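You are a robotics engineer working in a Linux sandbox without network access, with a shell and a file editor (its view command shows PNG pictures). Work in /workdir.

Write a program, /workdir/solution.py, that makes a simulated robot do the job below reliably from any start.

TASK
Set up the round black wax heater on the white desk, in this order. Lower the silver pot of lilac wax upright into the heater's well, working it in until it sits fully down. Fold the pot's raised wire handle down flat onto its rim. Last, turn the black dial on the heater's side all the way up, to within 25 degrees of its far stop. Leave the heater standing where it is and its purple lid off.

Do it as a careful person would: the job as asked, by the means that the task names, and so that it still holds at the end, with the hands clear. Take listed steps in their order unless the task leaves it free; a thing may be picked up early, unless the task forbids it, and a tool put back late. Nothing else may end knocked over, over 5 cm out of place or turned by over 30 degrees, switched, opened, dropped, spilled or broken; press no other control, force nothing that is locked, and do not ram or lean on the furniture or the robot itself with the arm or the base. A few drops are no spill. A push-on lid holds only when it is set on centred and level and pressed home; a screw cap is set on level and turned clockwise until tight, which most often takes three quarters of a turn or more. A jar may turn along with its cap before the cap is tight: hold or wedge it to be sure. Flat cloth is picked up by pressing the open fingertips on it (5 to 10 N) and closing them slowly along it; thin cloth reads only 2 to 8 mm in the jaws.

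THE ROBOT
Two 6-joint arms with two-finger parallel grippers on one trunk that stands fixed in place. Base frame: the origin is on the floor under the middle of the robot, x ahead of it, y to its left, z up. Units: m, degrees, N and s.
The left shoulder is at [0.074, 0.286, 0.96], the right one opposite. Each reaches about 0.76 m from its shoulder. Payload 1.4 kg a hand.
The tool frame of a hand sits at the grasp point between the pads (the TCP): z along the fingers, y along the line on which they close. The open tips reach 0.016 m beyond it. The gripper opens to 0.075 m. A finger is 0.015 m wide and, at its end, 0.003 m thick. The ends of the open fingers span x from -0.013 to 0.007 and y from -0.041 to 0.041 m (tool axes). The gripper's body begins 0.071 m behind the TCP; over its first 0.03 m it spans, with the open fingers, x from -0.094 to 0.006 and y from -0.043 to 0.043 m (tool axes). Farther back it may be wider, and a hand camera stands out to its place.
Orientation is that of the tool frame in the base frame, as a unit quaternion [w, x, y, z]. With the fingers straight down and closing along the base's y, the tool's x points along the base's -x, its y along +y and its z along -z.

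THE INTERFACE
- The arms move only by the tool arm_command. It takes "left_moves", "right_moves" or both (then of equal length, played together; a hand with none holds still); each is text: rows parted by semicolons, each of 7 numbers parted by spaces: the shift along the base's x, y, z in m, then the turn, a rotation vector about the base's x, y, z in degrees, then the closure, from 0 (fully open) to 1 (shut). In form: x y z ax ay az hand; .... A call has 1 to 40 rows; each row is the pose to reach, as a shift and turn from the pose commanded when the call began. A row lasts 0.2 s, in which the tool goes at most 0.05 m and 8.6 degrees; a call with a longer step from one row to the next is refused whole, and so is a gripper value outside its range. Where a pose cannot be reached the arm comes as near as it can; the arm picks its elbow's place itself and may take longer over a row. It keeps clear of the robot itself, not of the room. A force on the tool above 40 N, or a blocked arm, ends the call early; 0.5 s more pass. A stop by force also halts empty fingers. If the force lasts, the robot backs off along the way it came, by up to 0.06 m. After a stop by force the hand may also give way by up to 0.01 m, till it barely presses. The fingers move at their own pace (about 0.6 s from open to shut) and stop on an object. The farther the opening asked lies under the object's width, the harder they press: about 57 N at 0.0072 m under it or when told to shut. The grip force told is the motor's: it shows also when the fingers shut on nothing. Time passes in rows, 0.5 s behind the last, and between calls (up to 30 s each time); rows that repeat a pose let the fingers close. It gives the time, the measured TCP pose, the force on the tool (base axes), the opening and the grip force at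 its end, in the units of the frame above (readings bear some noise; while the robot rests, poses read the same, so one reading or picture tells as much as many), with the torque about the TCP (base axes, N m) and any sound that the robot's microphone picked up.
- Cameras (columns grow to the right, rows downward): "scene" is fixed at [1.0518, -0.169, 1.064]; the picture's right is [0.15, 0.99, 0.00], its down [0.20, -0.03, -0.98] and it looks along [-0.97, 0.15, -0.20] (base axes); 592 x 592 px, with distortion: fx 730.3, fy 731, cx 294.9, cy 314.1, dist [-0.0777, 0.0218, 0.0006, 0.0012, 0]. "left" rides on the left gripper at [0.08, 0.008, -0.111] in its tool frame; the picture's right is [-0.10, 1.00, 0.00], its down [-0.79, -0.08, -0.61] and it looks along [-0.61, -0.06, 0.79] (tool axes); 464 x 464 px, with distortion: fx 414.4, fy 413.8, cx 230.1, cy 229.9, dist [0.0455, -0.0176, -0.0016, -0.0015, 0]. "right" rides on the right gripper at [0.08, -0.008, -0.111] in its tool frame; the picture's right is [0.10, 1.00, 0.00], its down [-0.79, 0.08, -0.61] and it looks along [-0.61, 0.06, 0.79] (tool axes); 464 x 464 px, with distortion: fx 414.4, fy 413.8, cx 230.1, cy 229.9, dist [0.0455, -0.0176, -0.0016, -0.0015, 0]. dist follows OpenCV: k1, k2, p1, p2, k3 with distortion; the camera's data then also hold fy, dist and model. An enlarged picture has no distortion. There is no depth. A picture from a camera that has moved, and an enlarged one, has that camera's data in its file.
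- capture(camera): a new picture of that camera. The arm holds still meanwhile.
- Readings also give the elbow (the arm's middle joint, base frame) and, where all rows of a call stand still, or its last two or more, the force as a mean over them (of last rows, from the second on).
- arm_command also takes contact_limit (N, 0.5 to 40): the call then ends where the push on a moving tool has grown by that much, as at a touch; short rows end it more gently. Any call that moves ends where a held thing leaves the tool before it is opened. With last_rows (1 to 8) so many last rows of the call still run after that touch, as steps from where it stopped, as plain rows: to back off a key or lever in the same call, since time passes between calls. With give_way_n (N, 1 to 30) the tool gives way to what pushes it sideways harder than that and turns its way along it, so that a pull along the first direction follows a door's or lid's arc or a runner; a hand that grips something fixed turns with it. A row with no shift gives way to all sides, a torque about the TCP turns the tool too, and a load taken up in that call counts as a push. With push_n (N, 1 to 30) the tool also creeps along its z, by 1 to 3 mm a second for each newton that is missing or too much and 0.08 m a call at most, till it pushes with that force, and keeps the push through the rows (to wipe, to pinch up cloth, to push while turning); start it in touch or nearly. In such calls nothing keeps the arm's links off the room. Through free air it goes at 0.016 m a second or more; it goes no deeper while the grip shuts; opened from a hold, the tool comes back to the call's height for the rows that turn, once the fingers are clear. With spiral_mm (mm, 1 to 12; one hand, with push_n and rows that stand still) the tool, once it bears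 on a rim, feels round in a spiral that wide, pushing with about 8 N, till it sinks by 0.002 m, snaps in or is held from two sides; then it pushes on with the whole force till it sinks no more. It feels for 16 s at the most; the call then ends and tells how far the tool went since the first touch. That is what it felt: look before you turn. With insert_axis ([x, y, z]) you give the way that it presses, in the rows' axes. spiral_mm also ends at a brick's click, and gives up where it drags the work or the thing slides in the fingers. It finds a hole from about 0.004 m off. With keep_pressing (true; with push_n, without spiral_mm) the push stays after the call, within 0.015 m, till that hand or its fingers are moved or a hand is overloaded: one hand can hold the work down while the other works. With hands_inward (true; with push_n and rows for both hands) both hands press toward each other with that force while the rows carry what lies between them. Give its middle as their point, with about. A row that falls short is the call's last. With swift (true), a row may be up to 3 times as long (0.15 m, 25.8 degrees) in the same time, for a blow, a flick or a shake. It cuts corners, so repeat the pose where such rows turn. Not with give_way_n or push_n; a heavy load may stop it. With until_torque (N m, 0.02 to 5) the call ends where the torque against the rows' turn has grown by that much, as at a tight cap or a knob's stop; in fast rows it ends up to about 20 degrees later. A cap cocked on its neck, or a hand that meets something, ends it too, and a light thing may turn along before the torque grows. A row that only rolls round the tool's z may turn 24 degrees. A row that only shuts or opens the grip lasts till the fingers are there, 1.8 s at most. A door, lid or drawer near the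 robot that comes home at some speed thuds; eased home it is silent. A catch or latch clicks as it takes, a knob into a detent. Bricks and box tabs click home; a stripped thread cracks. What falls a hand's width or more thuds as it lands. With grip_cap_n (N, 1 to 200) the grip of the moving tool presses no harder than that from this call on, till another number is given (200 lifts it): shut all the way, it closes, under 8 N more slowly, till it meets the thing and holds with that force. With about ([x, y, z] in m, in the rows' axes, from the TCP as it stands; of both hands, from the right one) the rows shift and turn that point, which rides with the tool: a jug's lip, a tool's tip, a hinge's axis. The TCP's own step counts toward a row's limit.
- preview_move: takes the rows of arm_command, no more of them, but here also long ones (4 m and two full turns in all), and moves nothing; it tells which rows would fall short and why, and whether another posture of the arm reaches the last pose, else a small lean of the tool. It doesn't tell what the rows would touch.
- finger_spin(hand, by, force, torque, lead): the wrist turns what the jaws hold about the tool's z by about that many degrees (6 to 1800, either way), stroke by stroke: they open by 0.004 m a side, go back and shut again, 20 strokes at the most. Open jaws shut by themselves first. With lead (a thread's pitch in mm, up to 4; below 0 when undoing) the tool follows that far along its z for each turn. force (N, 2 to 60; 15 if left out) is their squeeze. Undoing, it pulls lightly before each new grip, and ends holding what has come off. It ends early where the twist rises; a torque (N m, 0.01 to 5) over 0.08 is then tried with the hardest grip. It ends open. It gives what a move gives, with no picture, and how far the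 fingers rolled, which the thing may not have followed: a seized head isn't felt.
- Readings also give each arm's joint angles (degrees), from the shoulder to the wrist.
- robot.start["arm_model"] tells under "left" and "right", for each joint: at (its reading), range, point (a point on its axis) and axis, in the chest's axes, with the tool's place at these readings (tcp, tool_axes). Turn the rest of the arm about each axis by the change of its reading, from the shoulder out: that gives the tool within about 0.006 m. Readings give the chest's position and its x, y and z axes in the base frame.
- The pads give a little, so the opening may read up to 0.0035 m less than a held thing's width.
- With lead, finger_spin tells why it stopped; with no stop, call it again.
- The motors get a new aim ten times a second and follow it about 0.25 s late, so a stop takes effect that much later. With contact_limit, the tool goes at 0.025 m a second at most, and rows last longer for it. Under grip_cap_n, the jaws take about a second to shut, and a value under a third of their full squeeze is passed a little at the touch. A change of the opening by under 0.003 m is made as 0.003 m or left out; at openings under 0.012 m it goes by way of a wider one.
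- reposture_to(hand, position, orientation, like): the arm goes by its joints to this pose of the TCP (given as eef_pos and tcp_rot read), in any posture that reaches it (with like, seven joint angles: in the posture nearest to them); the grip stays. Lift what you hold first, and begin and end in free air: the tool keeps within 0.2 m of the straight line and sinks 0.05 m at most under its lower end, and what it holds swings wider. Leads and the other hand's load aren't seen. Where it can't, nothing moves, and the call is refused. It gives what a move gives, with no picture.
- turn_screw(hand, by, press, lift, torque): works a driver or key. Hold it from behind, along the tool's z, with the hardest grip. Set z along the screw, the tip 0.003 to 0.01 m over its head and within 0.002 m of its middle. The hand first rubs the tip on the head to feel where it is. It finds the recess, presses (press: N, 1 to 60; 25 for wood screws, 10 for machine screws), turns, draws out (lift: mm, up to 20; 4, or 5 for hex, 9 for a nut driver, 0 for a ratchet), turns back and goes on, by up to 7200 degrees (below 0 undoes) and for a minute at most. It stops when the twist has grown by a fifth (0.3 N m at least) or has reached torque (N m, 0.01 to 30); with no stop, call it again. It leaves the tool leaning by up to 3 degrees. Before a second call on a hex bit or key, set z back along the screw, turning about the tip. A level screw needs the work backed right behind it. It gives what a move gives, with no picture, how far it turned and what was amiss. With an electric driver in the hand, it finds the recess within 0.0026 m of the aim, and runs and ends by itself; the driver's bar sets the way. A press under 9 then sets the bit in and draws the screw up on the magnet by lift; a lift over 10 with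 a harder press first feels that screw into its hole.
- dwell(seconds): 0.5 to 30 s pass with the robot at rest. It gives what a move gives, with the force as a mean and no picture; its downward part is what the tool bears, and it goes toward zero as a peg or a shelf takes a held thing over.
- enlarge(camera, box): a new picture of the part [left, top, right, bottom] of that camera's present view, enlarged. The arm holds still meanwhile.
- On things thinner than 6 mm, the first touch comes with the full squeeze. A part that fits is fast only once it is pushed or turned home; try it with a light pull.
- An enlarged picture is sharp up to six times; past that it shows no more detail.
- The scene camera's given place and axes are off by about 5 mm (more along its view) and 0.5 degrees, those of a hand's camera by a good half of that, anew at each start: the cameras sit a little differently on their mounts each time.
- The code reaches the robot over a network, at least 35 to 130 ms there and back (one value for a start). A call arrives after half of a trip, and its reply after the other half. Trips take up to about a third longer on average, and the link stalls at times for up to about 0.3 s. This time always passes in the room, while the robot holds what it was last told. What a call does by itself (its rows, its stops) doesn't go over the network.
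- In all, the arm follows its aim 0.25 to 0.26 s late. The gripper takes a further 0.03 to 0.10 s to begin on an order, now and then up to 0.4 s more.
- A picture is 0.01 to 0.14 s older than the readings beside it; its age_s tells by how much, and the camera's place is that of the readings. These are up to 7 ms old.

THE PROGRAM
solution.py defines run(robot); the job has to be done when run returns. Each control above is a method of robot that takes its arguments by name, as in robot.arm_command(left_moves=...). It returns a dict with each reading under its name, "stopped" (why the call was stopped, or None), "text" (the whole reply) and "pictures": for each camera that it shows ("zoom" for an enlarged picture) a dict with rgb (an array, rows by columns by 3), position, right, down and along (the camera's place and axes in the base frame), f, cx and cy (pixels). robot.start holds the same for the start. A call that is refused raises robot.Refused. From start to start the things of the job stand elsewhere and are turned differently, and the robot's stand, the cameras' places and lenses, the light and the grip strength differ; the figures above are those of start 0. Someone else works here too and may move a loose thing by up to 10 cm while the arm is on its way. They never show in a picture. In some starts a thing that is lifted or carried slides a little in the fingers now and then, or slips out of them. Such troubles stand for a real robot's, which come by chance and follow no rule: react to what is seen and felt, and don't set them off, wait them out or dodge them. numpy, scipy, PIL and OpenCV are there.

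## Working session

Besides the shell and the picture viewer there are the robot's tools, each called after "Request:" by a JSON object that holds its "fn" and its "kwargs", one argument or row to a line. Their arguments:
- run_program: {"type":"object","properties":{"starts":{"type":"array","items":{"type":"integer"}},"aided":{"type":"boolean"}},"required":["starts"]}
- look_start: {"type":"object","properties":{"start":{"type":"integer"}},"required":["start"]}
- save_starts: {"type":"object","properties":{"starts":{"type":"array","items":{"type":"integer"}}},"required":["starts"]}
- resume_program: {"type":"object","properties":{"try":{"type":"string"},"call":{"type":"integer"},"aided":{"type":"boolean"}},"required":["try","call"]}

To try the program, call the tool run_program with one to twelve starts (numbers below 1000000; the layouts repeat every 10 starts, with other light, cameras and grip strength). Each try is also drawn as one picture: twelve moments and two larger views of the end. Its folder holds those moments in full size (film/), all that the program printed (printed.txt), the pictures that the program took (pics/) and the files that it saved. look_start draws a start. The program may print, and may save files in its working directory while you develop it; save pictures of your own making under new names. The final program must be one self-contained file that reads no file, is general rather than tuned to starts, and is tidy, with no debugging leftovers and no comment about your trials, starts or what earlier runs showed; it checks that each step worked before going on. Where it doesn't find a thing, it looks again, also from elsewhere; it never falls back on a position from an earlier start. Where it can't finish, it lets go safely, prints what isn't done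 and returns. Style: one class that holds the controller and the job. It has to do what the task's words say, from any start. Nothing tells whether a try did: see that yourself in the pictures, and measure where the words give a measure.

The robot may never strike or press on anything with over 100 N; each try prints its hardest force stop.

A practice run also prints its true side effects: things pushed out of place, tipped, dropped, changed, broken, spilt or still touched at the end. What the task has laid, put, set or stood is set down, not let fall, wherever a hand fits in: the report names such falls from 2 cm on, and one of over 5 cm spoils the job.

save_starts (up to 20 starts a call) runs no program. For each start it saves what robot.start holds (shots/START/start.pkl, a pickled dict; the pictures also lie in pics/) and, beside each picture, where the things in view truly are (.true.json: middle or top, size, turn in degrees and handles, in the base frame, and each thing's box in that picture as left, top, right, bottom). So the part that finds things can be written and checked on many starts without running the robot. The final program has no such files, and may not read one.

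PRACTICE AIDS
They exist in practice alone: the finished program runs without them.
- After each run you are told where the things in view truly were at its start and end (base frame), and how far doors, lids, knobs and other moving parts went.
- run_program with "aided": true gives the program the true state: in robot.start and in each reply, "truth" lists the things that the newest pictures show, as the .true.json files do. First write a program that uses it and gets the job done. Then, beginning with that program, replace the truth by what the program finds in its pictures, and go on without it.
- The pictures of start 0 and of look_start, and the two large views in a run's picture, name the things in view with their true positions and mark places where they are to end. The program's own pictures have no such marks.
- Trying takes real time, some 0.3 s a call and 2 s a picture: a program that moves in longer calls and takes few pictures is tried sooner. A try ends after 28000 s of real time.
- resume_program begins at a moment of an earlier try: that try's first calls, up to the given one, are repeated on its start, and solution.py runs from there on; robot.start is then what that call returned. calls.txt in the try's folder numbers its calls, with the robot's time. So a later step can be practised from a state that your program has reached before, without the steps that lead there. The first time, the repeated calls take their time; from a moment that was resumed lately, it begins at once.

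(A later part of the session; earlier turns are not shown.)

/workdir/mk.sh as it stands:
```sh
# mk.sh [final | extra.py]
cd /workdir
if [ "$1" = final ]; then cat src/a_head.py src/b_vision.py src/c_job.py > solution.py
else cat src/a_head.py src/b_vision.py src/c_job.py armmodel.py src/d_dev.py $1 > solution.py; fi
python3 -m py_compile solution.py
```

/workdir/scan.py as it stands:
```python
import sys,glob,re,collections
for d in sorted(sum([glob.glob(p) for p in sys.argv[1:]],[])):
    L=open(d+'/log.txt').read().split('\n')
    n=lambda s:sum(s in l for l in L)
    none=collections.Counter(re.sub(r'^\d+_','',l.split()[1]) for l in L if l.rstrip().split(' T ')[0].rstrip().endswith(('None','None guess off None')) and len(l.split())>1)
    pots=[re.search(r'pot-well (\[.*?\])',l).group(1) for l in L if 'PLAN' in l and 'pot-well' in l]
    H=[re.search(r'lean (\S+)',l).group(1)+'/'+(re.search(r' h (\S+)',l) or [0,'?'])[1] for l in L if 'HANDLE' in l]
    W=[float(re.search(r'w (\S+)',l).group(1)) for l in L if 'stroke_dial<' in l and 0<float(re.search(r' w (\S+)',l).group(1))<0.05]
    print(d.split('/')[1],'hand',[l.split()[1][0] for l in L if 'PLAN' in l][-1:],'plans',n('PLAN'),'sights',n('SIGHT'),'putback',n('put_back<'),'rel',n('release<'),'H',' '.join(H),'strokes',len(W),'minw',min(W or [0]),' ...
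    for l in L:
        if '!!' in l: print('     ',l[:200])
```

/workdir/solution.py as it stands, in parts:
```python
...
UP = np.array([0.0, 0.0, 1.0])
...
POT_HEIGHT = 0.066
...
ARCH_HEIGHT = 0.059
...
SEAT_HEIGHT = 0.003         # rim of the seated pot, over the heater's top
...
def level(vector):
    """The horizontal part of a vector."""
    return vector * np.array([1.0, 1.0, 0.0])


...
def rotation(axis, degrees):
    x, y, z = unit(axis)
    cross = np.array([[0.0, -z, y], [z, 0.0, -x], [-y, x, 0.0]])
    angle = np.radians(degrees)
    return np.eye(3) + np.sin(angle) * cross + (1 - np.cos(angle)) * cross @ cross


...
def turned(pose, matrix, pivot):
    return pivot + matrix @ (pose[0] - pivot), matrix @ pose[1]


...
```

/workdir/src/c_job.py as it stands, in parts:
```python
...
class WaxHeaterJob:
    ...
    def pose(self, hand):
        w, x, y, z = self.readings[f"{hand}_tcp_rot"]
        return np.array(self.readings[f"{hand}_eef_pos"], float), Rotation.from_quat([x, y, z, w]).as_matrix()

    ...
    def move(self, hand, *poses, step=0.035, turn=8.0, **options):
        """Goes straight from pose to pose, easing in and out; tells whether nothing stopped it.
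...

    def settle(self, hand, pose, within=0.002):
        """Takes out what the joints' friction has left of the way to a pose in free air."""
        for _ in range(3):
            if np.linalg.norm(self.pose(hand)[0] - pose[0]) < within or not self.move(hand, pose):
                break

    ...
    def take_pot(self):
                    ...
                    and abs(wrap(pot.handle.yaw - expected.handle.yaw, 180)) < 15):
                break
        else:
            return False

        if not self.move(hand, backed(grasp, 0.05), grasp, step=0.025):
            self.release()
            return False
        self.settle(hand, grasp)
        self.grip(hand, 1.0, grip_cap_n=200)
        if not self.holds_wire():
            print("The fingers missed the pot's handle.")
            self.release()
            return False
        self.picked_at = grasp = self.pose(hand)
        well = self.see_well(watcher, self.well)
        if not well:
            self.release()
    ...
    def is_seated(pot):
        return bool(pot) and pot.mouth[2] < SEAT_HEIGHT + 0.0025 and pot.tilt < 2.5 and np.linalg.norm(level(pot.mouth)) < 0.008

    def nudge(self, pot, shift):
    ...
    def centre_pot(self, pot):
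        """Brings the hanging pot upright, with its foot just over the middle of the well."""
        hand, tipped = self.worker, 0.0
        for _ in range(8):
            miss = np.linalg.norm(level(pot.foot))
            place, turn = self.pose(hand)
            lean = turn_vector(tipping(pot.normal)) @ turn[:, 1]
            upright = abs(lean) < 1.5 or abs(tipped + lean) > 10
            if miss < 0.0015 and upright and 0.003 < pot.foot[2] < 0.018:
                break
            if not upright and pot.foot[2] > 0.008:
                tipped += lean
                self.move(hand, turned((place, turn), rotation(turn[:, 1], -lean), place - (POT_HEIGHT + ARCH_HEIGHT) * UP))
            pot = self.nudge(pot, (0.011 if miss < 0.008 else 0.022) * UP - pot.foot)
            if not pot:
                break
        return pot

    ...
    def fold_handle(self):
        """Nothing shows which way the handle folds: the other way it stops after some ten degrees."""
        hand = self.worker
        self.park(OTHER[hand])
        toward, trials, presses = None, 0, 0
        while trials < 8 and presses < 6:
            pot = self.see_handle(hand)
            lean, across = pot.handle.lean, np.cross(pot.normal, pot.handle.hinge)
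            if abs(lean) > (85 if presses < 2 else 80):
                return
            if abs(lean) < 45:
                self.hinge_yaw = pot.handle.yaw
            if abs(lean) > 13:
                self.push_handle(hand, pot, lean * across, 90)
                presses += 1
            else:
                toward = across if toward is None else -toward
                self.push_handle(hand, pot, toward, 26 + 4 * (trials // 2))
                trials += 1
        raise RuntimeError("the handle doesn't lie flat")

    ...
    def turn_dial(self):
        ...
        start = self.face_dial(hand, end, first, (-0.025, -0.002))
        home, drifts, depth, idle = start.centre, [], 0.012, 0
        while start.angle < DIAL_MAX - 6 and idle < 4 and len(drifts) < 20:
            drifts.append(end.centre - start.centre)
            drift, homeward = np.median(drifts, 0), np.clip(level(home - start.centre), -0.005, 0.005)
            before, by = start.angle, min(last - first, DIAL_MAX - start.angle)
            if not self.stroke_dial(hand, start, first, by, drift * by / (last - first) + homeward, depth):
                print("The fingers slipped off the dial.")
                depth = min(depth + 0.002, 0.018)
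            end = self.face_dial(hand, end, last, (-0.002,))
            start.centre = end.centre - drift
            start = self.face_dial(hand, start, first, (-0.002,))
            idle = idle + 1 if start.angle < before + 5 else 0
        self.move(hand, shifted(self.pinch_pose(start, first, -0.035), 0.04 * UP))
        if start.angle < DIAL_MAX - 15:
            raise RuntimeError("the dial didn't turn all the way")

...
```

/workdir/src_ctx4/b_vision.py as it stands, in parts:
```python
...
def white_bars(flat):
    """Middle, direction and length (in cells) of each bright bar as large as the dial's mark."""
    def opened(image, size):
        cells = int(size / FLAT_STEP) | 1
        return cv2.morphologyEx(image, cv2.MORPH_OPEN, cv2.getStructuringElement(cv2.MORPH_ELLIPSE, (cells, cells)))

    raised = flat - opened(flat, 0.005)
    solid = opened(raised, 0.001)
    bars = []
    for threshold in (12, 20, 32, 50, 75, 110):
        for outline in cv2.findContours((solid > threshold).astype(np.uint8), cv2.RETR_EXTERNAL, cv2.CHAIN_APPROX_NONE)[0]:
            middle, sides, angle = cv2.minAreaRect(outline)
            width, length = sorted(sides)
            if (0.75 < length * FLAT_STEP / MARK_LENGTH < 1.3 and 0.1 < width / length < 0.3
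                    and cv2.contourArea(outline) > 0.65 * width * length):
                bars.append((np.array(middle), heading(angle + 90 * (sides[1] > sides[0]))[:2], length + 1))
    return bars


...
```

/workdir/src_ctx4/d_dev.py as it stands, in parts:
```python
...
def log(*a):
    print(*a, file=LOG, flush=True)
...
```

View /workdir/runs/018_start39/film.png

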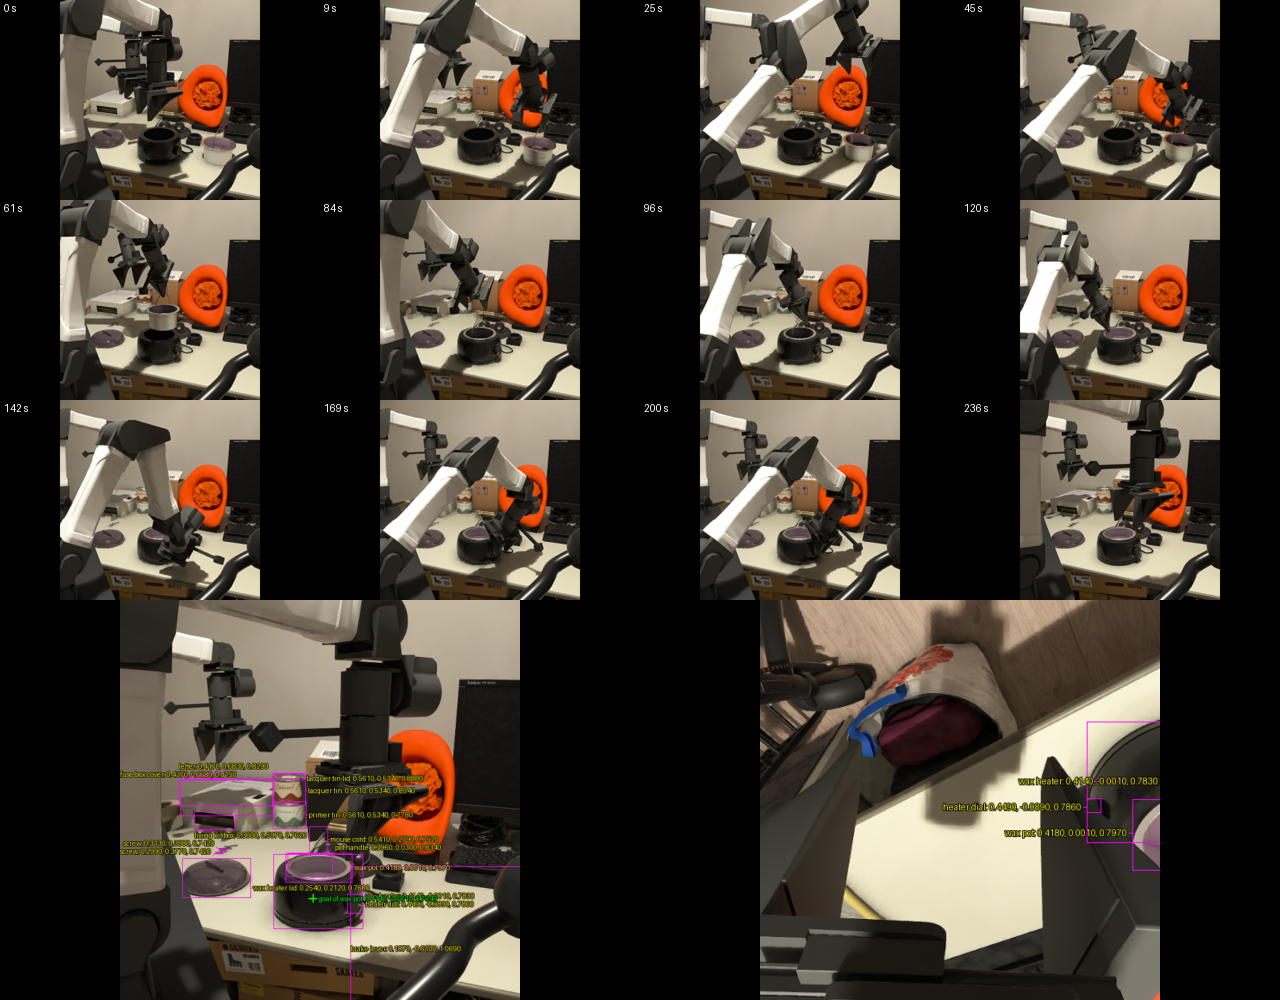

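```bash
cd /workdir && python3 - <<'E'
import glob,re
for d in sorted(glob.glob('runs/01[0-8]*')):
    try: L=open(d+'/log.txt').read().split('\n')
    except FileNotFoundError: continue
    for i,l in enumerate(L):
        if 'GRIP 1.0' in l and i>0 and 'take_pot' in L[i-1]:
            errs=[re.search(r'err (\[.*?\])',x).group(1) for x in L[max(0,i-4):i] if 'take_pot' in x and 'err' in x and 'look_at' not in x]
            nxt=[]
            for x in L[i+1:i+12]:
                if 'SIGHT' in x: break
                m=re.search(r' w (\S+)',x)
                if m and 'GRIP' not in x and 'release' not in x: nxt.append('%.1f'%(1e3*float(m.group(1))))
            tilt=[re.search(r'tilt (\d+)',x).group(1) for x in L[:i] if 'PLAN' in x][-1]
            print(d[5:],l.split()[2],'tilt',tilt,re.search(r'w \S+ \S+',l).group(0),'z',' '.join(e.strip('[]').split()[2] for e in errs),'last',errs[-1],'|',' '.join(nxt))
E
```

```text
010_start21 r tilt 23 w 0.0023 51.8 z -3.0 -0.3 last [1.2 0.7 -0.3] | 2.3 2.3 2.3 2.3 2.3 2.3
010_start22 r tilt 41 w 0.0021 55.4 z 2.4 2.1 -2.5 -2.2 last [0.1 0.8 -2.2] | 2.1 2.1 2.1 2.1 2.1
010_start25 l tilt 54 w 0.002 56.0 z 5.0 3.3 -1.6 last [0.3 0.0 -1.6] | 1.9 1.9 1.9 1.9 1.9 1.9
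010_start26 l tilt 71 w 0.0021 54.1 z 4.4 0.4 last [1.1 1.3 0.4] | 2.1 2.1 2.1 2.1 2.1 2.1
010_start27 r tilt 45 w 0.0022 60.1 z 2.3 2.1 0.9 last [1.6 0.5 0.9] | 2.2 2.2 2.2 2.2 2.2 2.2 2.2
010_start28 r tilt 60 w 0.0021 50.5 z -0.4 0.1 -10.0 -7.9 last [-1.6 -0.3 -7.9] | 2.1 2.1 2.1 2.1
011_start21 r tilt 28 w 0.0 40.4 z -3.2 -0.9 last [0.6 0.8 -0.9] | 
011_start21 r tilt 33 w 0.0023 51.9 z 8.2 0.4 0.3 last [1.8 -0.2 0.3] | 2.3 2.3 2.3 2.3 2.3 2.3
011_start25 l tilt 54 w 0.0024 56.3 z 3.6 0.4 last [0.7 -0.9 0.4] | 2.4 2.4 2.4 2.4 2.2 2.2
011_start26 l tilt 66 w 0.002 54.1 z 3.3 3.3 0.2 last [0.4 -0.1 0.2] | 2.0 2.0 2.0 2.0 2.0 2.0
011_start27 r tilt 40 w 0.0024 60.1 z 1.0 2.2 1.5 0.9 last [0.8 0.9 0.9] | 2.2 2.2 2.2 2.2 2.2 2.2
011_start28 r tilt 55 w 0.0023 50.1 z 0.8 last [-0.8 -0.6 0.8] | 2.3 2.3 2.3 2.3 2.3
013_start21 r tilt 28 w 0.0 39.9 z -1.8 -0.3 last [0.9 1.2 -0.3] | 
013_start21 r tilt 33 w 0.0017 52.1 z 2.6 -0.1 -5.3 -4.5 last [-1.5 -0.7 -4.5] | 1.7 1.7 1.7 1.7 1.7
013_start25 l tilt 54 w 0.0024 55.7 z 2.7 1.3 last [0.3 -0.7 1.3] | 2.4 2.4 2.4 2.4 2.4 2.4
013_start26 l tilt 66 w 0.002 53.9 z 2.7 0.8 last [0.8 1.5 0.8] | 2.0 2.0 2.0 2.0 2.0 2.0 2.0 2.0
013_start28 r tilt 55 w 0.0014 50.3 z 4.6 1.3 -6.0 -2.4 last [0.2 -0.2 -2.4] | 1.4 1.4 1.4 1.4 1.4 1.4
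014_start21 r tilt 28 w 0.0026 52.3 z -3.1 -1.0 last [-0.4 0.2 -1.0] | 2.6 2.6 2.6 2.6 2.3
014_start26 l tilt 66 w 0.002 54.1 z 3.9 2.3 -4.5 -4.0 last [-0.2 -0.1 -4.0] | 2.0 2.0 2.0 2.0 2.0 2.0 2.0
014_start30 r tilt 25 w 0.0021 56.8 z 3.7 -5.9 -5.7 -2.3 last [0.1 0.3 -2.3] | 2.1 2.1 2.1 2.1 2.1 2.1
014_start31 r tilt 28 w 0.0024 52.3 z 1.2 0.3 0.4 last [1.7 0.4 0.4] | 0.0
014_start31 r tilt 23 w 0.0024 51.8 z 6.5 -1.3 last [0.1 -0.5 -1.3] | 2.4 2.4 2.4 2.4 2.4 2.4 2.4
014_start32 r tilt 41 w 0.0 41.7 z 3.0 -0.4 last [0.4 0.1 -0.4] | 
014_start32 r tilt 55 w 0.0015 54.7 z 7.3 1.9 -2.9 -11.3 last [-1.4 0.2 -11.3] | 1.5 1.5 1.4 1.4 1.4
014_start33 r tilt 30 w 0.0 38.8 z 1.7 1.4 -1.0 last [0.2 0.9 -1.0] | 
014_start33 r tilt 46 w 0.0019 51.7 z 0.7 -1.4 -7.0 -8.0 last [-2.9 -0.8 -8.0] | 1.5 1.5 1.5 1.5 1.5 1.5 1.5
015_start34 l tilt 62 w 0.0023 52.7 z 6.4 -2.3 -2.1 0.3 last [0.3 -1.2 0.3] | 2.3 2.3 2.3 2.3 2.3 2.3 2.3 2.3
015_start35 l tilt 54 w 0.002 56.5 z 2.4 -6.2 -4.4 -4.5 last [-0.5 0.5 -4.5] | 2.0 2.0 2.0 2.0 2.0 2.0
015_start36 l tilt 71 w 0.0021 53.9 z 4.9 0.0 last [-0.4 0.7 0.0] | 2.1 2.1 2.1 2.1 2.1 2.1 2.1
015_start37 r tilt 41 w 0.0023 59.9 z 1.0 -0.4 last [1.6 -0.0 -0.4] | 2.3 2.3 2.3 2.3 2.3 2.3
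015_start38 r tilt 64 w 0.0022 49.6 z 7.2 -9.2 -9.3 0.9 last [0.3 -0.3 0.9] | 2.0 2.0 2.0 2.0 2.0
015_start39 r tilt 36 w 0.002 54.8 z 2.4 0.0 -8.8 -5.5 last [-2.5 -0.5 -5.5] | 0.0
015_start39 r tilt 37 w 0.0 42.5 z 10.1 -0.2 last [0.6 1.0 -0.2] | 
015_start39 r tilt 42 w 0.002 55.2 z 0.7 -9.6 -6.0 -3.0 last [-0.1 0.2 -3.0] | 2.0 2.0 2.0 2.0 2.0
015_start40 r tilt 25 w 0.0024 57.0 z 7.2 -1.8 -1.4 last [0.3 -0.4 -1.4] | 2.4 2.4 2.4 2.4
015_start41 r tilt 28 w 0.0023 52.1 z -2.9 0.9 0.5 -0.2 last [1.0 -0.0 -0.2] | 2.3 2.3 2.3 2.3 2.3
015_start42 r tilt 40 w 0.0018 54.7 z 3.7 -0.2 last [1.4 -0.8 -0.2] | 1.8 1.8 1.8 1.8 1.8
015_start43 r tilt 25 w 0.0016 52.0 z 4.7 1.7 -3.0 -3.4 last [-2.4 0.4 -3.4] | 1.6 1.6 1.4 1.6
015_start44 l tilt 57 w 0.0022 52.0 z 11.7 3.0 -1.3 last [-0.4 -0.2 -1.3] | 2.2 2.2 2.2 2.2 2.2 2.2
015_start45 l tilt 49 w 0.0017 55.7 z 3.4 -0.3 -9.0 -8.8 last [-1.8 1.0 -8.8] | 1.7 1.7 1.7 1.7 1.4 1.4
017_start49 r tilt 37 w 0.0025 54.8 z -0.7 last [1.5 -0.2 -0.7] | 2.5 2.5 2.5 2.5
018_start36 l tilt 71 w 0.0021 53.8 z 4.0 -1.9 1.2 last [0.6 -0.4 1.2] | 2.1 2.1 2.1 2.1 2.1 2.1 2.1
018_start37 r tilt 41 w 0.0024 60.0 z 1.6 0.9 last [1.2 -0.4 0.9] | 2.3 2.3 2.3 2.3 2.3 2.3
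018_start38 r tilt 64 w 0.0022 49.8 z 2.3 -11.0 -8.4 1.1 last [0.3 -0.1 1.1] | 2.2 2.2 2.2 2.2 2.2 2.2
018_start39 r tilt 36 w 0.0014 54.8 z 2.2 2.5 -7.4 -6.1 last [-2.5 -1.2 -6.1] | 1.4 1.4 0.0
018_start39 r tilt 41 w 0.0022 55.1 z 1.9 0.2 -0.2 last [0.2 0.3 -0.2] | 2.2 2.2 2.2 2.2 2.2 2.2 2.2
018_start40 r tilt 25 w 0.0024 57.1 z 5.8 -2.6 -3.0 -1.2 last [-1.0 -0.4 -1.2] | 2.4 2.4 2.4 2.4 2.4 2.4
018_start42 r tilt 40 w 0.0 37.4 z 1.0 0.7 last [0.9 -0.7 0.7] | 
018_start42 r tilt 60 w 0.0022 55.2 z 2.0 -0.3 last [0.2 -0.5 -0.3] | 2.2 2.2 2.2 2.2 2.2 2.2 2.2 2.2
018_start44 l tilt 56 w 0.0024 52.0 z 3.8 3.0 -3.4 -3.8 last [0.1 -0.9 -3.8] | 2.2 2.2 2.2 2.2 2.2 2.2
018_start49 r tilt 37 w 0.0025 54.8 z 0.4 last [1.8 0.1 0.4] | 2.3 2.3 2.3 2.1
```

```bash
cd /workdir && python3 - <<'E'
p='src/c_job.py'; s=open(p).read()
def rep(a,b):
    global s
    assert s.count(a)==1,(s.count(a),a)
    s=s.replace(a,b)
rep("def settle(self, hand, pose, within=0.002):","def settle(self, hand, pose, within=0.002, tries=3):")
rep("""        for _ in range(3):
            if np.linalg.norm(self.pose(hand)[0] - pose[0]) < within""","""        for _ in range(tries):
            if np.linalg.norm(self.pose(hand)[0] - pose[0]) < within""")
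rep("self.settle(hand, grasp)\n","self.settle(hand, grasp, 0.003, 8)\n")
rep("depth = min(depth + 0.002, 0.018)","depth = min(depth + 0.003, 0.024)")
rep("""        return bool(pot) and pot.mouth[2] < SEAT_HEIGHT + 0.0025 and pot.tilt < 2.5 and np.linalg.norm(level(pot.mouth)) < 0.008
""","""        return (bool(pot) and pot.mouth[2] < SEAT_HEIGHT + 0.0025 and pot.tilt < 2.5
                and np.linalg.norm(level(pot.mouth)) < 0.008)
""")
rep("""                self.move(hand, turned((place, turn), rotation(turn[:, 1], -lean), place - (POT_HEIGHT + ARCH_HEIGHT) * UP))
""","""                foot = place - (POT_HEIGHT + ARCH_HEIGHT) * UP
                self.move(hand, turned((place, turn), rotation(turn[:, 1], -lean), foot))
""")
open(p,'w').write(s)
p='src/b_vision.py'; s=open(p).read()
rep("""        for outline in cv2.findContours((solid > threshold).astype(np.uint8), cv2.RETR_EXTERNAL, cv2.CHAIN_APPROX_NONE)[0]:
""","""        bright = (solid > threshold).astype(np.uint8)
        for outline in cv2.findContours(bright, cv2.RETR_EXTERNAL, cv2.CHAIN_APPROX_NONE)[0]:
""")
open(p,'w').write(s)
E
sh mk.sh final; awk 'length>120' solution.py; python3 - <<'E'
import ast,re
src=open('/workdir/solution.py').read(); t=ast.parse(src)
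names=[n.name for n in ast.walk(t) if isinstance(n,ast.FunctionDef)]+[x.id for n in t.body if isinstance(n,ast.Assign) for x in n.targets]+[(a.asname or a.name) for n in t.body if isinstance(n,(ast.Import,ast.ImportFrom)) for a in n.names]
print([n for n in names if len(re.findall(r'\b'+n+r'\b',src))<2])
E
sh mk.sh
```

```text
['__init__']
```

Request:
{"fn": "run_program", "kwargs": {
  "starts": [38,39,45,32,43],
  "aided": true
}}

```text
start 38: the program ran to its end; ended at 237 s after 155 calls; force stops 0; side effects: none; picture: runs/019_start38/film.png
truly, at the start (base frame, m): wax pot middle [0.657, -0.153, 0.773], turned 96.0 degrees; wax heater well top [0.417, 0.001, 0.764], turned -45.0 degrees; pot handle middle [0.657, -0.153, 0.846], turned to 90.0 degrees (shut 0.0, open 100.0); heater dial middle [0.455, -0.085, 0.786], turned to 0.0 degrees (shut 0.0, open 240.0); wax heater middle [0.417, 0.001, 0.783], turned -45.0 degrees; wax heater lid middle [0.255, 0.212, 0.76], turned -45.0 degrees; wax heater cord middle [0.487, 0.052, 0.747]; wax heater plug middle [0.533, 0.113, 0.76], turned -27.0 degrees; round mouse mat middle [0.564, 0.178, 0.741], turned -45.0 degrees; mouse middle [0.554, 0.235, 0.761], turned -37.0 degrees; mouse cord middle [0.541, 0.279, 0.752]; silver striped mouse middle [0.614, 0.185, 0.761], turned -31.0 degrees
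truly, at the end (base frame, m): wax pot middle [0.418, 0.001, 0.797], turned 44.0 degrees; wax heater well top [0.416, 0.0, 0.764], turned -45.0 degrees; pot handle middle [0.392, 0.027, 0.833], turned to 0.4 degrees (shut 0.0, open 100.0); heater dial middle [0.454, -0.087, 0.786], turned to 238.5 degrees (shut 0.0, open 240.0); wax heater lid middle [0.255, 0.212, 0.76], turned -45.0 degrees; fuse box cover middle [0.438, 0.668, 0.815], turned -47.0 degrees; mouse cord middle [0.541, 0.279, 0.752]; letter middle [0.417, 0.683, 0.829], its own corners [[0.237, 0.655, 0.828], [0.383, 0.504, 0.829], [0.597, 0.711, 0.829], [0.451, 0.862, 0.828]], 100% lying open; wax heater middle [0.416, 0.0, 0.783], turned -45.0 degrees; primer tin middle [0.561, 0.534, 0.778], turned -51.0 degrees; mouse middle [0.554, 0.235, 0.761], turned -37.0 degrees; empty fuse box middle [0.438, 0.668, 0.771], turned -47.0 degrees; round mouse mat middle [0.564, 0.178, 0.741], turned -45.0 degrees; wax heater plug middle [0.534, 0.113, 0.76], turned -27.0 degrees; scooter handlebar middle [0.45, -0.642, 0.791], turned to 0.1 degrees (shut 0.0, open -66.0); silver striped mouse middle [0.614, 0.185, 0.761], turned -31.0 degrees
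truly, parts that move: pot handle turns from 0 (shut) to 100 (open) degrees: 90 at the start, 0.4 to 90 on the way, 0.4 at the end; heater dial turns from 0 (shut) to 240 (open) degrees: 0 at the start, 0 to 238.5 on the way, 238.5 at the end; space key slides from 0 (shut) to 3 (open) mm: -0 at the start, -0 to -0 on the way, -0 at the end; n key slides from 0 (shut) to 3 (open) mm: -0 at the start, -0 to -0 on the way, -0 at the end; fn key slides from 0 (shut) to 3 (open) mm: -0 at the start, -0 to -0 on the way, -0 at the end; ctrl key slides from 0 (shut) to 3 (open) mm: -0 at the start, -0 to -0 on the way, -0 at the end; alt key slides from 0 (shut) to 3 (open) mm: -0 at the start, -0 to -0 on the way, -0 at the end; shift key slides from 0 (shut) to 3 (open) mm: -0 at the start, -0 to -0 on the way, -0 at the end
The fingers slipped off the dial.
The fingers slipped off the dial.
Done: the pot is seated, its handle is flat and the dial is turned up.

start 39: the program ran to its end; ended at 196 s after 136 calls; force stops 0; side effects: none; picture: runs/019_start39/film.png
truly, at the start (base frame, m): wax pot middle [0.602, -0.131, 0.773], turned 31.0 degrees; wax heater well top [0.417, 0.002, 0.764], turned -45.0 degrees; pot handle middle [0.602, -0.131, 0.846], turned to 90.0 degrees (shut 0.0, open 100.0); heater dial middle [0.455, -0.085, 0.786], turned to 0.0 degrees (shut 0.0, open 240.0); wax heater lid middle [0.254, 0.212, 0.76], turned -45.0 degrees; wax heater middle [0.417, 0.002, 0.783], turned -45.0 degrees; wax heater cord middle [0.487, 0.052, 0.747]; wax heater plug middle [0.533, 0.113, 0.76], turned -27.0 degrees; mouse middle [0.554, 0.235, 0.761], turned -37.0 degrees; round mouse mat middle [0.564, 0.178, 0.741], turned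 -45.0 degrees; screw middle [0.299, 0.377, 0.742], turned -37.0 degrees; mouse cord middle [0.541, 0.279, 0.752]; screw middle [0.313, 0.398, 0.742], turned -42.0 degrees; silver striped mouse middle [0.614, 0.186, 0.761], turned -31.0 degrees; narrow paint brush middle [0.631, 0.328, 0.773], turned -48.0 degrees
truly, at the end (base frame, m): wax pot middle [0.417, -0.001, 0.797], turned 36.0 degrees; wax heater well top [0.414, -0.002, 0.764], turned -47.0 degrees; pot handle middle [0.395, 0.029, 0.833], turned to 0.4 degrees (shut 0.0, open 100.0); heater dial middle [0.449, -0.09, 0.786], turned to 240.0 degrees (shut 0.0, open 240.0); screw middle [0.299, 0.377, 0.742], turned -37.0 degrees; screw middle [0.313, 0.398, 0.742], turned -42.0 degrees; wax heater lid middle [0.254, 0.212, 0.76], turned -45.0 degrees; lacquer tin lid middle [0.561, 0.534, 0.888], turned -51.0 degrees; fixing kit box middle [0.36, 0.597, 0.762], turned -47.0 degrees; lacquer tin middle [0.561, 0.534, 0.854], turned -51.0 degrees; brake lever middle [0.187, -0.61, 1.069], turned to -0.0 degrees (shut 0.0, open 20.0); fuse box cover middle [0.437, 0.668, 0.815], turned -47.0 degrees; letter middle [0.417, 0.683, 0.829], its own corners [[0.237, 0.656, 0.828], [0.383, 0.505, 0.829], [0.597, 0.711, 0.829], [0.451, 0.862, 0.828]], 100% lying open; mouse cord middle [0.541, 0.279, 0.752]; wax heater middle [0.414, -0.002, 0.783], turned -47.0 degrees; primer tin middle [0.561, 0.534, 0.778], turned -51.0 degrees
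truly, parts that move: pot handle turns from 0 (shut) to 100 (open) degrees: 90 at the start, 0.4 to 96.1 on the way, 0.4 at the end; heater dial turns from 0 (shut) to 240 (open) degrees: 0 at the start, 0 to 240 on the way, 240 at the end; ctrl key slides from 0 (shut) to 3 (open) mm: -0 at the start, -0 to -0 on the way, -0 at the end; fn key slides from 0 (shut) to 3 (open) mm: -0 at the start, -0 to -0 on the way, -0 at the end; alt key slides from 0 (shut) to 3 (open) mm: -0 at the start, -0 to -0 on the way, -0 at the end; shift key slides from 0 (shut) to 3 (open) mm: -0 at the start, -0 to -0 on the way, -0 at the end; z key slides from 0 (shut) to 3 (open) mm: -0 at the start, -0 to -0 on the way, -0 at the end; x key slides from 0 (shut) to 3 (open) mm: -0 at the start, -0 to -0 on the way, -0 at the end
Done: the pot is seated, its handle is flat and the dial is turned up.

start 45: the program ran to its end; ended at 202 s after 140 calls; force stops 0; side effects: none; picture: runs/019_start45/film.png
truly, at the start (base frame, m): wax pot middle [0.596, -0.04, 0.773], turned -67.0 degrees; wax heater well top [0.382, 0.108, 0.764], turned -45.0 degrees; pot handle middle [0.596, -0.04, 0.846], turned to 90.0 degrees (shut 0.0, open 100.0); heater dial middle [0.42, 0.021, 0.786], turned to 0.0 degrees (shut 0.0, open 240.0); wax heater middle [0.382, 0.108, 0.783], turned -45.0 degrees; wax heater lid middle [0.219, 0.318, 0.76], turned -45.0 degrees; wax heater cord middle [0.452, 0.158, 0.747]; wax heater plug middle [0.497, 0.219, 0.76], turned -27.0 degrees; round mouse mat middle [0.529, 0.284, 0.741], turned -45.0 degrees; mouse middle [0.519, 0.341, 0.761], turned -37.0 degrees; silver striped mouse middle [0.578, 0.292, 0.761], turned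 -31.0 degrees; mouse cord middle [0.506, 0.385, 0.752]; screw middle [0.312, 0.518, 0.742], turned -25.0 degrees
truly, at the end (base frame, m): wax pot middle [0.384, 0.105, 0.797], turned -33.0 degrees; wax heater well top [0.382, 0.108, 0.764], turned -45.0 degrees; pot handle middle [0.404, 0.136, 0.833], turned to 0.6 degrees (shut 0.0, open 100.0); heater dial middle [0.42, 0.021, 0.786], turned to 234.0 degrees (shut 0.0, open 240.0); wax heater lid middle [0.219, 0.318, 0.76], turned -45.0 degrees; screw middle [0.312, 0.518, 0.742], turned -25.0 degrees; mouse cord middle [0.506, 0.385, 0.752]; mouse middle [0.519, 0.341, 0.761], turned -37.0 degrees; scooter handlebar middle [0.414, -0.536, 0.791], turned to 0.1 degrees (shut 0.0, open -66.0); wax heater plug middle [0.499, 0.219, 0.76], turned -27.0 degrees; round mouse mat middle [0.529, 0.284, 0.741], turned -45.0 degrees; wax heater middle [0.382, 0.108, 0.783], turned -45.0 degrees; wax heater cord middle [0.452, 0.158, 0.747]; silver striped mouse middle [0.578, 0.292, 0.761], turned -31.0 degrees; fuse box cover middle [0.402, 0.774, 0.815], turned -47.0 degrees
truly, parts that move: pot handle turns from 0 (shut) to 100 (open) degrees: 90 at the start, 0.6 to 90 on the way, 0.6 at the end; heater dial turns from 0 (shut) to 240 (open) degrees: 0 at the start, 0 to 234 on the way, 234 at the end; ctrl key slides from 0 (shut) to 3 (open) mm: -0 at the start, -0 to -0 on the way, -0 at the end; fn key slides from 0 (shut) to 3 (open) mm: -0 at the start, -0 to -0 on the way, -0 at the end; shift key slides from 0 (shut) to 3 (open) mm: -0 at the start, -0 to -0 on the way, -0 at the end; alt key slides from 0 (shut) to 3 (open) mm: -0 at the start, -0 to -0 on the way, -0 at the end; z key slides from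 0 (shut) to 3 (open) mm: -0 at the start, -0 to -0 on the way, -0 at the end; x key slides from 0 (shut) to 3 (open) mm: -0 at the start, -0 to -0 on the way, -0 at the end
Done: the pot is seated, its handle is flat and the dial is turned up.

start 32: the program ran to its end; ended at 253 s after 172 calls; force stops 0; side effects: none; picture: runs/019_start32/film.png
truly, at the start (base frame, m): wax pot middle [0.639, -0.113, 0.773], turned -143.0 degrees; wax heater well top [0.417, 0.072, 0.764], turned -45.0 degrees; pot handle middle [0.639, -0.113, 0.846], turned to 90.0 degrees (shut 0.0, open 100.0); heater dial middle [0.455, -0.014, 0.786], turned to 0.0 degrees (shut 0.0, open 240.0); wax heater middle [0.417, 0.072, 0.783], turned -45.0 degrees; wax heater lid middle [0.254, 0.283, 0.76], turned -45.0 degrees; wax heater cord middle [0.487, 0.123, 0.747]; wax heater plug middle [0.533, 0.184, 0.76], turned -27.0 degrees; round mouse mat middle [0.564, 0.249, 0.741], turned -45.0 degrees; mouse middle [0.554, 0.306, 0.761], turned -37.0 degrees; mouse cord middle [0.541, 0.35, 0.752]; silver striped mouse middle [0.614, 0.256, 0.761], turned -31.0 degrees; screw middle [0.348, 0.482, 0.742], turned -25.0 degrees
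truly, at the end (base frame, m): wax pot middle [0.412, 0.072, 0.797], turned -143.0 degrees; wax heater well top [0.415, 0.07, 0.764], turned -47.0 degrees; pot handle middle [0.434, 0.043, 0.833], turned to 0.1 degrees (shut 0.0, open 100.0); heater dial middle [0.451, -0.017, 0.786], turned to 240.0 degrees (shut 0.0, open 240.0); wax heater lid middle [0.254, 0.283, 0.76], turned -45.0 degrees; screw middle [0.348, 0.482, 0.742], turned -25.0 degrees; mouse cord middle [0.541, 0.35, 0.752]; mouse middle [0.554, 0.306, 0.761], turned -37.0 degrees; scooter handlebar middle [0.45, -0.571, 0.791], turned to 0.1 degrees (shut 0.0, open -66.0); wax heater plug middle [0.534, 0.183, 0.76], turned -27.0 degrees; round mouse mat middle [0.564, 0.249, 0.741], turned -45.0 degrees; wax heater middle [0.415, 0.07, 0.783], turned -47.0 degrees; wax heater cord middle [0.488, 0.122, 0.747]; silver striped mouse middle [0.614, 0.256, 0.761], turned -31.0 degrees
truly, parts that move: pot handle turns from 0 (shut) to 100 (open) degrees: 90 at the start, 0.1 to 100 on the way, 0.1 at the end; heater dial turns from 0 (shut) to 240 (open) degrees: 0 at the start, 0 to 240 on the way, 240 at the end; fn key slides from 0 (shut) to 3 (open) mm: -0 at the start, -0 to -0 on the way, -0 at the end; ctrl key slides from 0 (shut) to 3 (open) mm: -0 at the start, -0 to -0 on the way, -0 at the end; alt key slides from 0 (shut) to 3 (open) mm: -0 at the start, -0 to -0 on the way, -0 at the end; space key slides from 0 (shut) to 3 (open) mm: -0 at the start, -0 to -0 on the way, -0 at the end; z key slides from 0 (shut) to 3 (open) mm: -0 at the start, -0 to -0 on the way, -0 at the end; shift key slides from 0 (shut) to 3 (open) mm: -0 at the start, -0 to -0 on the way, -0 at the end
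Done: the pot is seated, its handle is flat and the dial is turned up.

start 43: the program ran to its end; ended at 193 s after 139 calls; force stops 0; side effects: none; picture: runs/019_start43/film.png
truly, at the start (base frame, m): wax pot middle [0.566, -0.146, 0.773], turned 49.0 degrees; wax heater well top [0.382, 0.037, 0.764], turned -45.0 degrees; pot handle middle [0.566, -0.146, 0.846], turned to 90.0 degrees (shut 0.0, open 100.0); heater dial middle [0.42, -0.049, 0.786], turned to 0.0 degrees (shut 0.0, open 240.0); wax heater middle [0.382, 0.037, 0.783], turned -45.0 degrees; wax heater lid middle [0.219, 0.248, 0.76], turned -45.0 degrees; wax heater cord middle [0.452, 0.087, 0.747]; wax heater plug middle [0.498, 0.148, 0.76], turned -27.0 degrees; round mouse mat middle [0.529, 0.214, 0.741], turned -45.0 degrees; mouse middle [0.519, 0.27, 0.761], turned -37.0 degrees; silver striped mouse middle [0.578, 0.221, 0.761], turned -31.0 degrees; mouse cord middle [0.506, 0.314, 0.752]; screw middle [0.296, 0.447, 0.742], turned -35.0 degrees
truly, at the end (base frame, m): wax pot middle [0.381, 0.035, 0.797], turned 46.0 degrees; wax heater well top [0.378, 0.034, 0.764], turned -48.0 degrees; pot handle middle [0.354, 0.06, 0.833], turned to -0.0 degrees (shut 0.0, open 100.0); heater dial middle [0.412, -0.054, 0.786], turned to 240.0 degrees (shut 0.0, open 240.0); screw middle [0.296, 0.447, 0.742], turned -35.0 degrees; screw middle [0.313, 0.447, 0.742], turned -25.0 degrees; wax heater lid middle [0.219, 0.248, 0.76], turned -45.0 degrees; mouse cord middle [0.506, 0.314, 0.752]; mouse middle [0.519, 0.27, 0.761], turned -37.0 degrees; round mouse mat middle [0.529, 0.214, 0.741], turned -45.0 degrees; wax heater middle [0.378, 0.034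, 0.783], turned -48.0 degrees; wax heater plug middle [0.499, 0.148, 0.76], turned -26.0 degrees; silver striped mouse middle [0.578, 0.221, 0.761], turned -31.0 degrees; scooter handlebar middle [0.414, -0.607, 0.791], turned to 0.1 degrees (shut 0.0, open -66.0); wax heater cord middle [0.453, 0.087, 0.747]
truly, parts that move: pot handle turns from 0 (shut) to 100 (open) degrees: 90 at the start, -0 to 90.4 on the way, -0 at the end; heater dial turns from 0 (shut) to 240 (open) degrees: 0 at the start, 0 to 240 on the way, 240 at the end; fn key slides from 0 (shut) to 3 (open) mm: -0 at the start, -0 to -0 on the way, -0 at the end; ctrl key slides from 0 (shut) to 3 (open) mm: -0 at the start, -0 to -0 on the way, -0 at the end; alt key slides from 0 (shut) to 3 (open) mm: -0 at the start, -0 to -0 on the way, -0 at the end; shift key slides from 0 (shut) to 3 (open) mm: -0 at the start, -0 to -0 on the way, -0 at the end; z key slides from 0 (shut) to 3 (open) mm: -0 at the start, -0 to -0 on the way, -0 at the end; space key slides from 0 (shut) to 3 (open) mm: -0 at the start, -0 to -0 on the way, -0 at the end
Done: the pot is seated, its handle is flat and the dial is turned up.
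```

```bash
cd /workdir && python3 scan.py 'runs/019*' | cut -c1-230; grep -B1 -h 'GRIP 1.0 w 0.00[0-9]* 5' runs/019*/log.txt | cut -c1-130; grep -n SIGHT runs/019_start32/log.txt | cut -c1-200; sh mk.sh final; cp solution.py final_v2.py; grep -n -E 'open\(|pickle|truth|log\(' solution.py
```

```text
019_start32 hand ['r'] plans 2 sights 8 putback 0 rel 1 H -0.5/90.1 9.5/100.0 -10.5/79.5 10.5/100.0 -17.0/72.5 -90.0/0.3 strokes 5 minw 0.0327 none {'s_see_pot_sight_pot': 5}   
019_start38 hand ['r'] plans 2 sights 8 putback 0 rel 1 H 6.5/82.5 20.5/68.9 90.5/0.8 strokes 6 minw 0.0003 none {}   
         !! #107 stopped: stopped in row 10 (right hand): the held thing left the tool; the commanded pose is now the measured one stopped in row 10 (right hand): the held thing left the tool; the commanded
019_start39 hand ['r'] plans 2 sights 8 putback 0 rel 1 H -0.5/90.4 17.5/71.7 89.5/0.7 strokes 5 minw 0.0328 none {'s_see_pot_sight_pot': 2}   
019_start43 hand ['r'] plans 2 sights 8 putback 0 rel 1 H -0.5/88.5 23.0/66.2 91.0/-0.0 strokes 5 minw 0.0327 none {}   
019_start45 hand ['l'] plans 2 sights 8 putback 0 rel 1 H 2.5/88.6 27.5/62.6 92.0/0.8 strokes 5 minw 0.0326 none {}   
#9 t13 r settle<take_pot [ 0.64  -0.111  0.865] err [1.1 0.4 1.7] [-0. -0.  0.] F [1.7, -0.8, 1.3] w 0.075 
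#10 t15 r GRIP 1.0 w 0.0021 55.0 moved [0.0 -0.1 -0.5] 
--
#12 t20 r settle<take_pot [ 0.651 -0.15   0.87 ] err [-0.4 0.2 -2.1] [-0.  0. -0.] F [2.9, 0.3, -0.5] w 0.075 
#13 t21 r GRIP 1.0 w 0.0022 50.1 moved [4.1 0.6 5.0] 
--
#9 t13 r settle<take_pot [ 0.602 -0.135  0.871] err [1.9 1.4 1.2] [ 0. -0.  1.] F [-5.3, -2.6, -0.5] w 0.075 
#10 t14 r GRIP 1.0 w 0.0025 54.7 moved [0.5 1.2 0.3] 
--
#12 t15 r settle<take_pot [ 0.561 -0.15   0.867] err [-0.8 -0.1 -2.2] [-0.  0. -0.] F [-3.5, -1.6, -0.9] w 0.075 
#13 t17 r GRIP 1.0 w 0.0023 52.4 moved [0.9 0.1 1.4] 
--
#9 t14 l settle<take_pot [ 0.594 -0.045  0.87 ] err [0.3 -1.9 0.6] [-0. -0. -0.] F [-9.0, 3.9, -0.6] w 0.0751 
#10 t16 l GRIP 1.0 w 0.0024 56.1 moved [0.2 0.6 -1.5] 
19: SIGHT mid [18.4 -5.0 101.5] foot [19.7 -3.1 38.6] tilt [-2.2 -3.4] T pot-well [19.0 -4.0 102.0] tilt 4 yaw -138.0 h 91.0 heater [0.417 0.072] dial 0.0
24: SIGHT mid [1.1 0.2 85.7] foot [1.0 0.6 22.7] tilt [ 0.1 -0.6] T pot-well [1.0 1.0 86.0] tilt 1 yaw -137.0 h 91.0 heater [0.417 0.072] dial 0.0
28: SIGHT mid [0.3 -0.6 74.0] foot [0.3 -0.2 11.0] tilt [ 0.  -0.6] T pot-well [0.0 0.0 75.0] tilt 1 yaw -137.0 h 90.9 heater [0.417 0.072] dial 0.0
32: SIGHT mid [-1.3 -1.2 59.6] foot [-1.4 -0.9 -3.4] tilt [ 0.1 -0.5] T pot-well [-1.0 -1.0 60.0] tilt 1 yaw -137.0 h 91.0 heater [0.417 0.072] dial 0.0
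36: SIGHT mid [0.5 0.9 51.6] foot [0.7 1.5 -11.4] tilt [-0.4 -1. ] T pot-well [1.0 2.0 52.0] tilt 1 yaw -137.0 h 90.9 heater [0.417 0.072] dial 0.0
40: SIGHT mid [-1.1 -0.7 38.0] foot [-0.8 -0.2 -25.0] tilt [-0.4 -0.9] T pot-well [-1.0 0.0 39.0] tilt 1 yaw -137.0 h 90.9 heater [0.417 0.072] dial 0.0
44: SIGHT mid [1.6 2.5 0.8] foot [2.1 2.8 -62.2] tilt [-0.9 -0.5] T pot-well [2.0 3.0 1.0] tilt 1 yaw -137.0 h 90.1 heater [0.417 0.072] dial 0.0
49: SIGHT mid [2.0 2.2 -0.0] foot [2.2 2.0 -63.0] tilt [-0.3  0.3] T pot-well [2.0 3.0 0.0] tilt 0 yaw -137.0 h 90.1 heater [0.417 0.072] dial 0.0
331:    shade, circles = np.log(green + 12), []
346:    for proposal in propose_circles(picture, [(np.log(np.minimum(grey, dark) + 12), 0.05)], guess, UP,
348:        circle = fit_circle(picture, 30 * np.log(grey + 12), grey, *proposal, WELL_RADIUS)
371:    image = np.log(blur(rgb, 0.22 * width) + 15)
```

```bash
cd /workdir && sed -i 's|26 + 4 \* (trials // 2)|28 + 4 * (trials // 2)|' src/c_job.py && sh mk.sh final && cp solution.py final_v2.py && grep -n 'trials //' solution.py && tail -5 solution.py
```

```text
1023:                self.push_handle(hand, pot, toward, 28 + 4 * (trials // 2))
            raise RuntimeError("the dial didn't turn all the way")


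def run(robot):
    WaxHeaterJob(robot).run()
```

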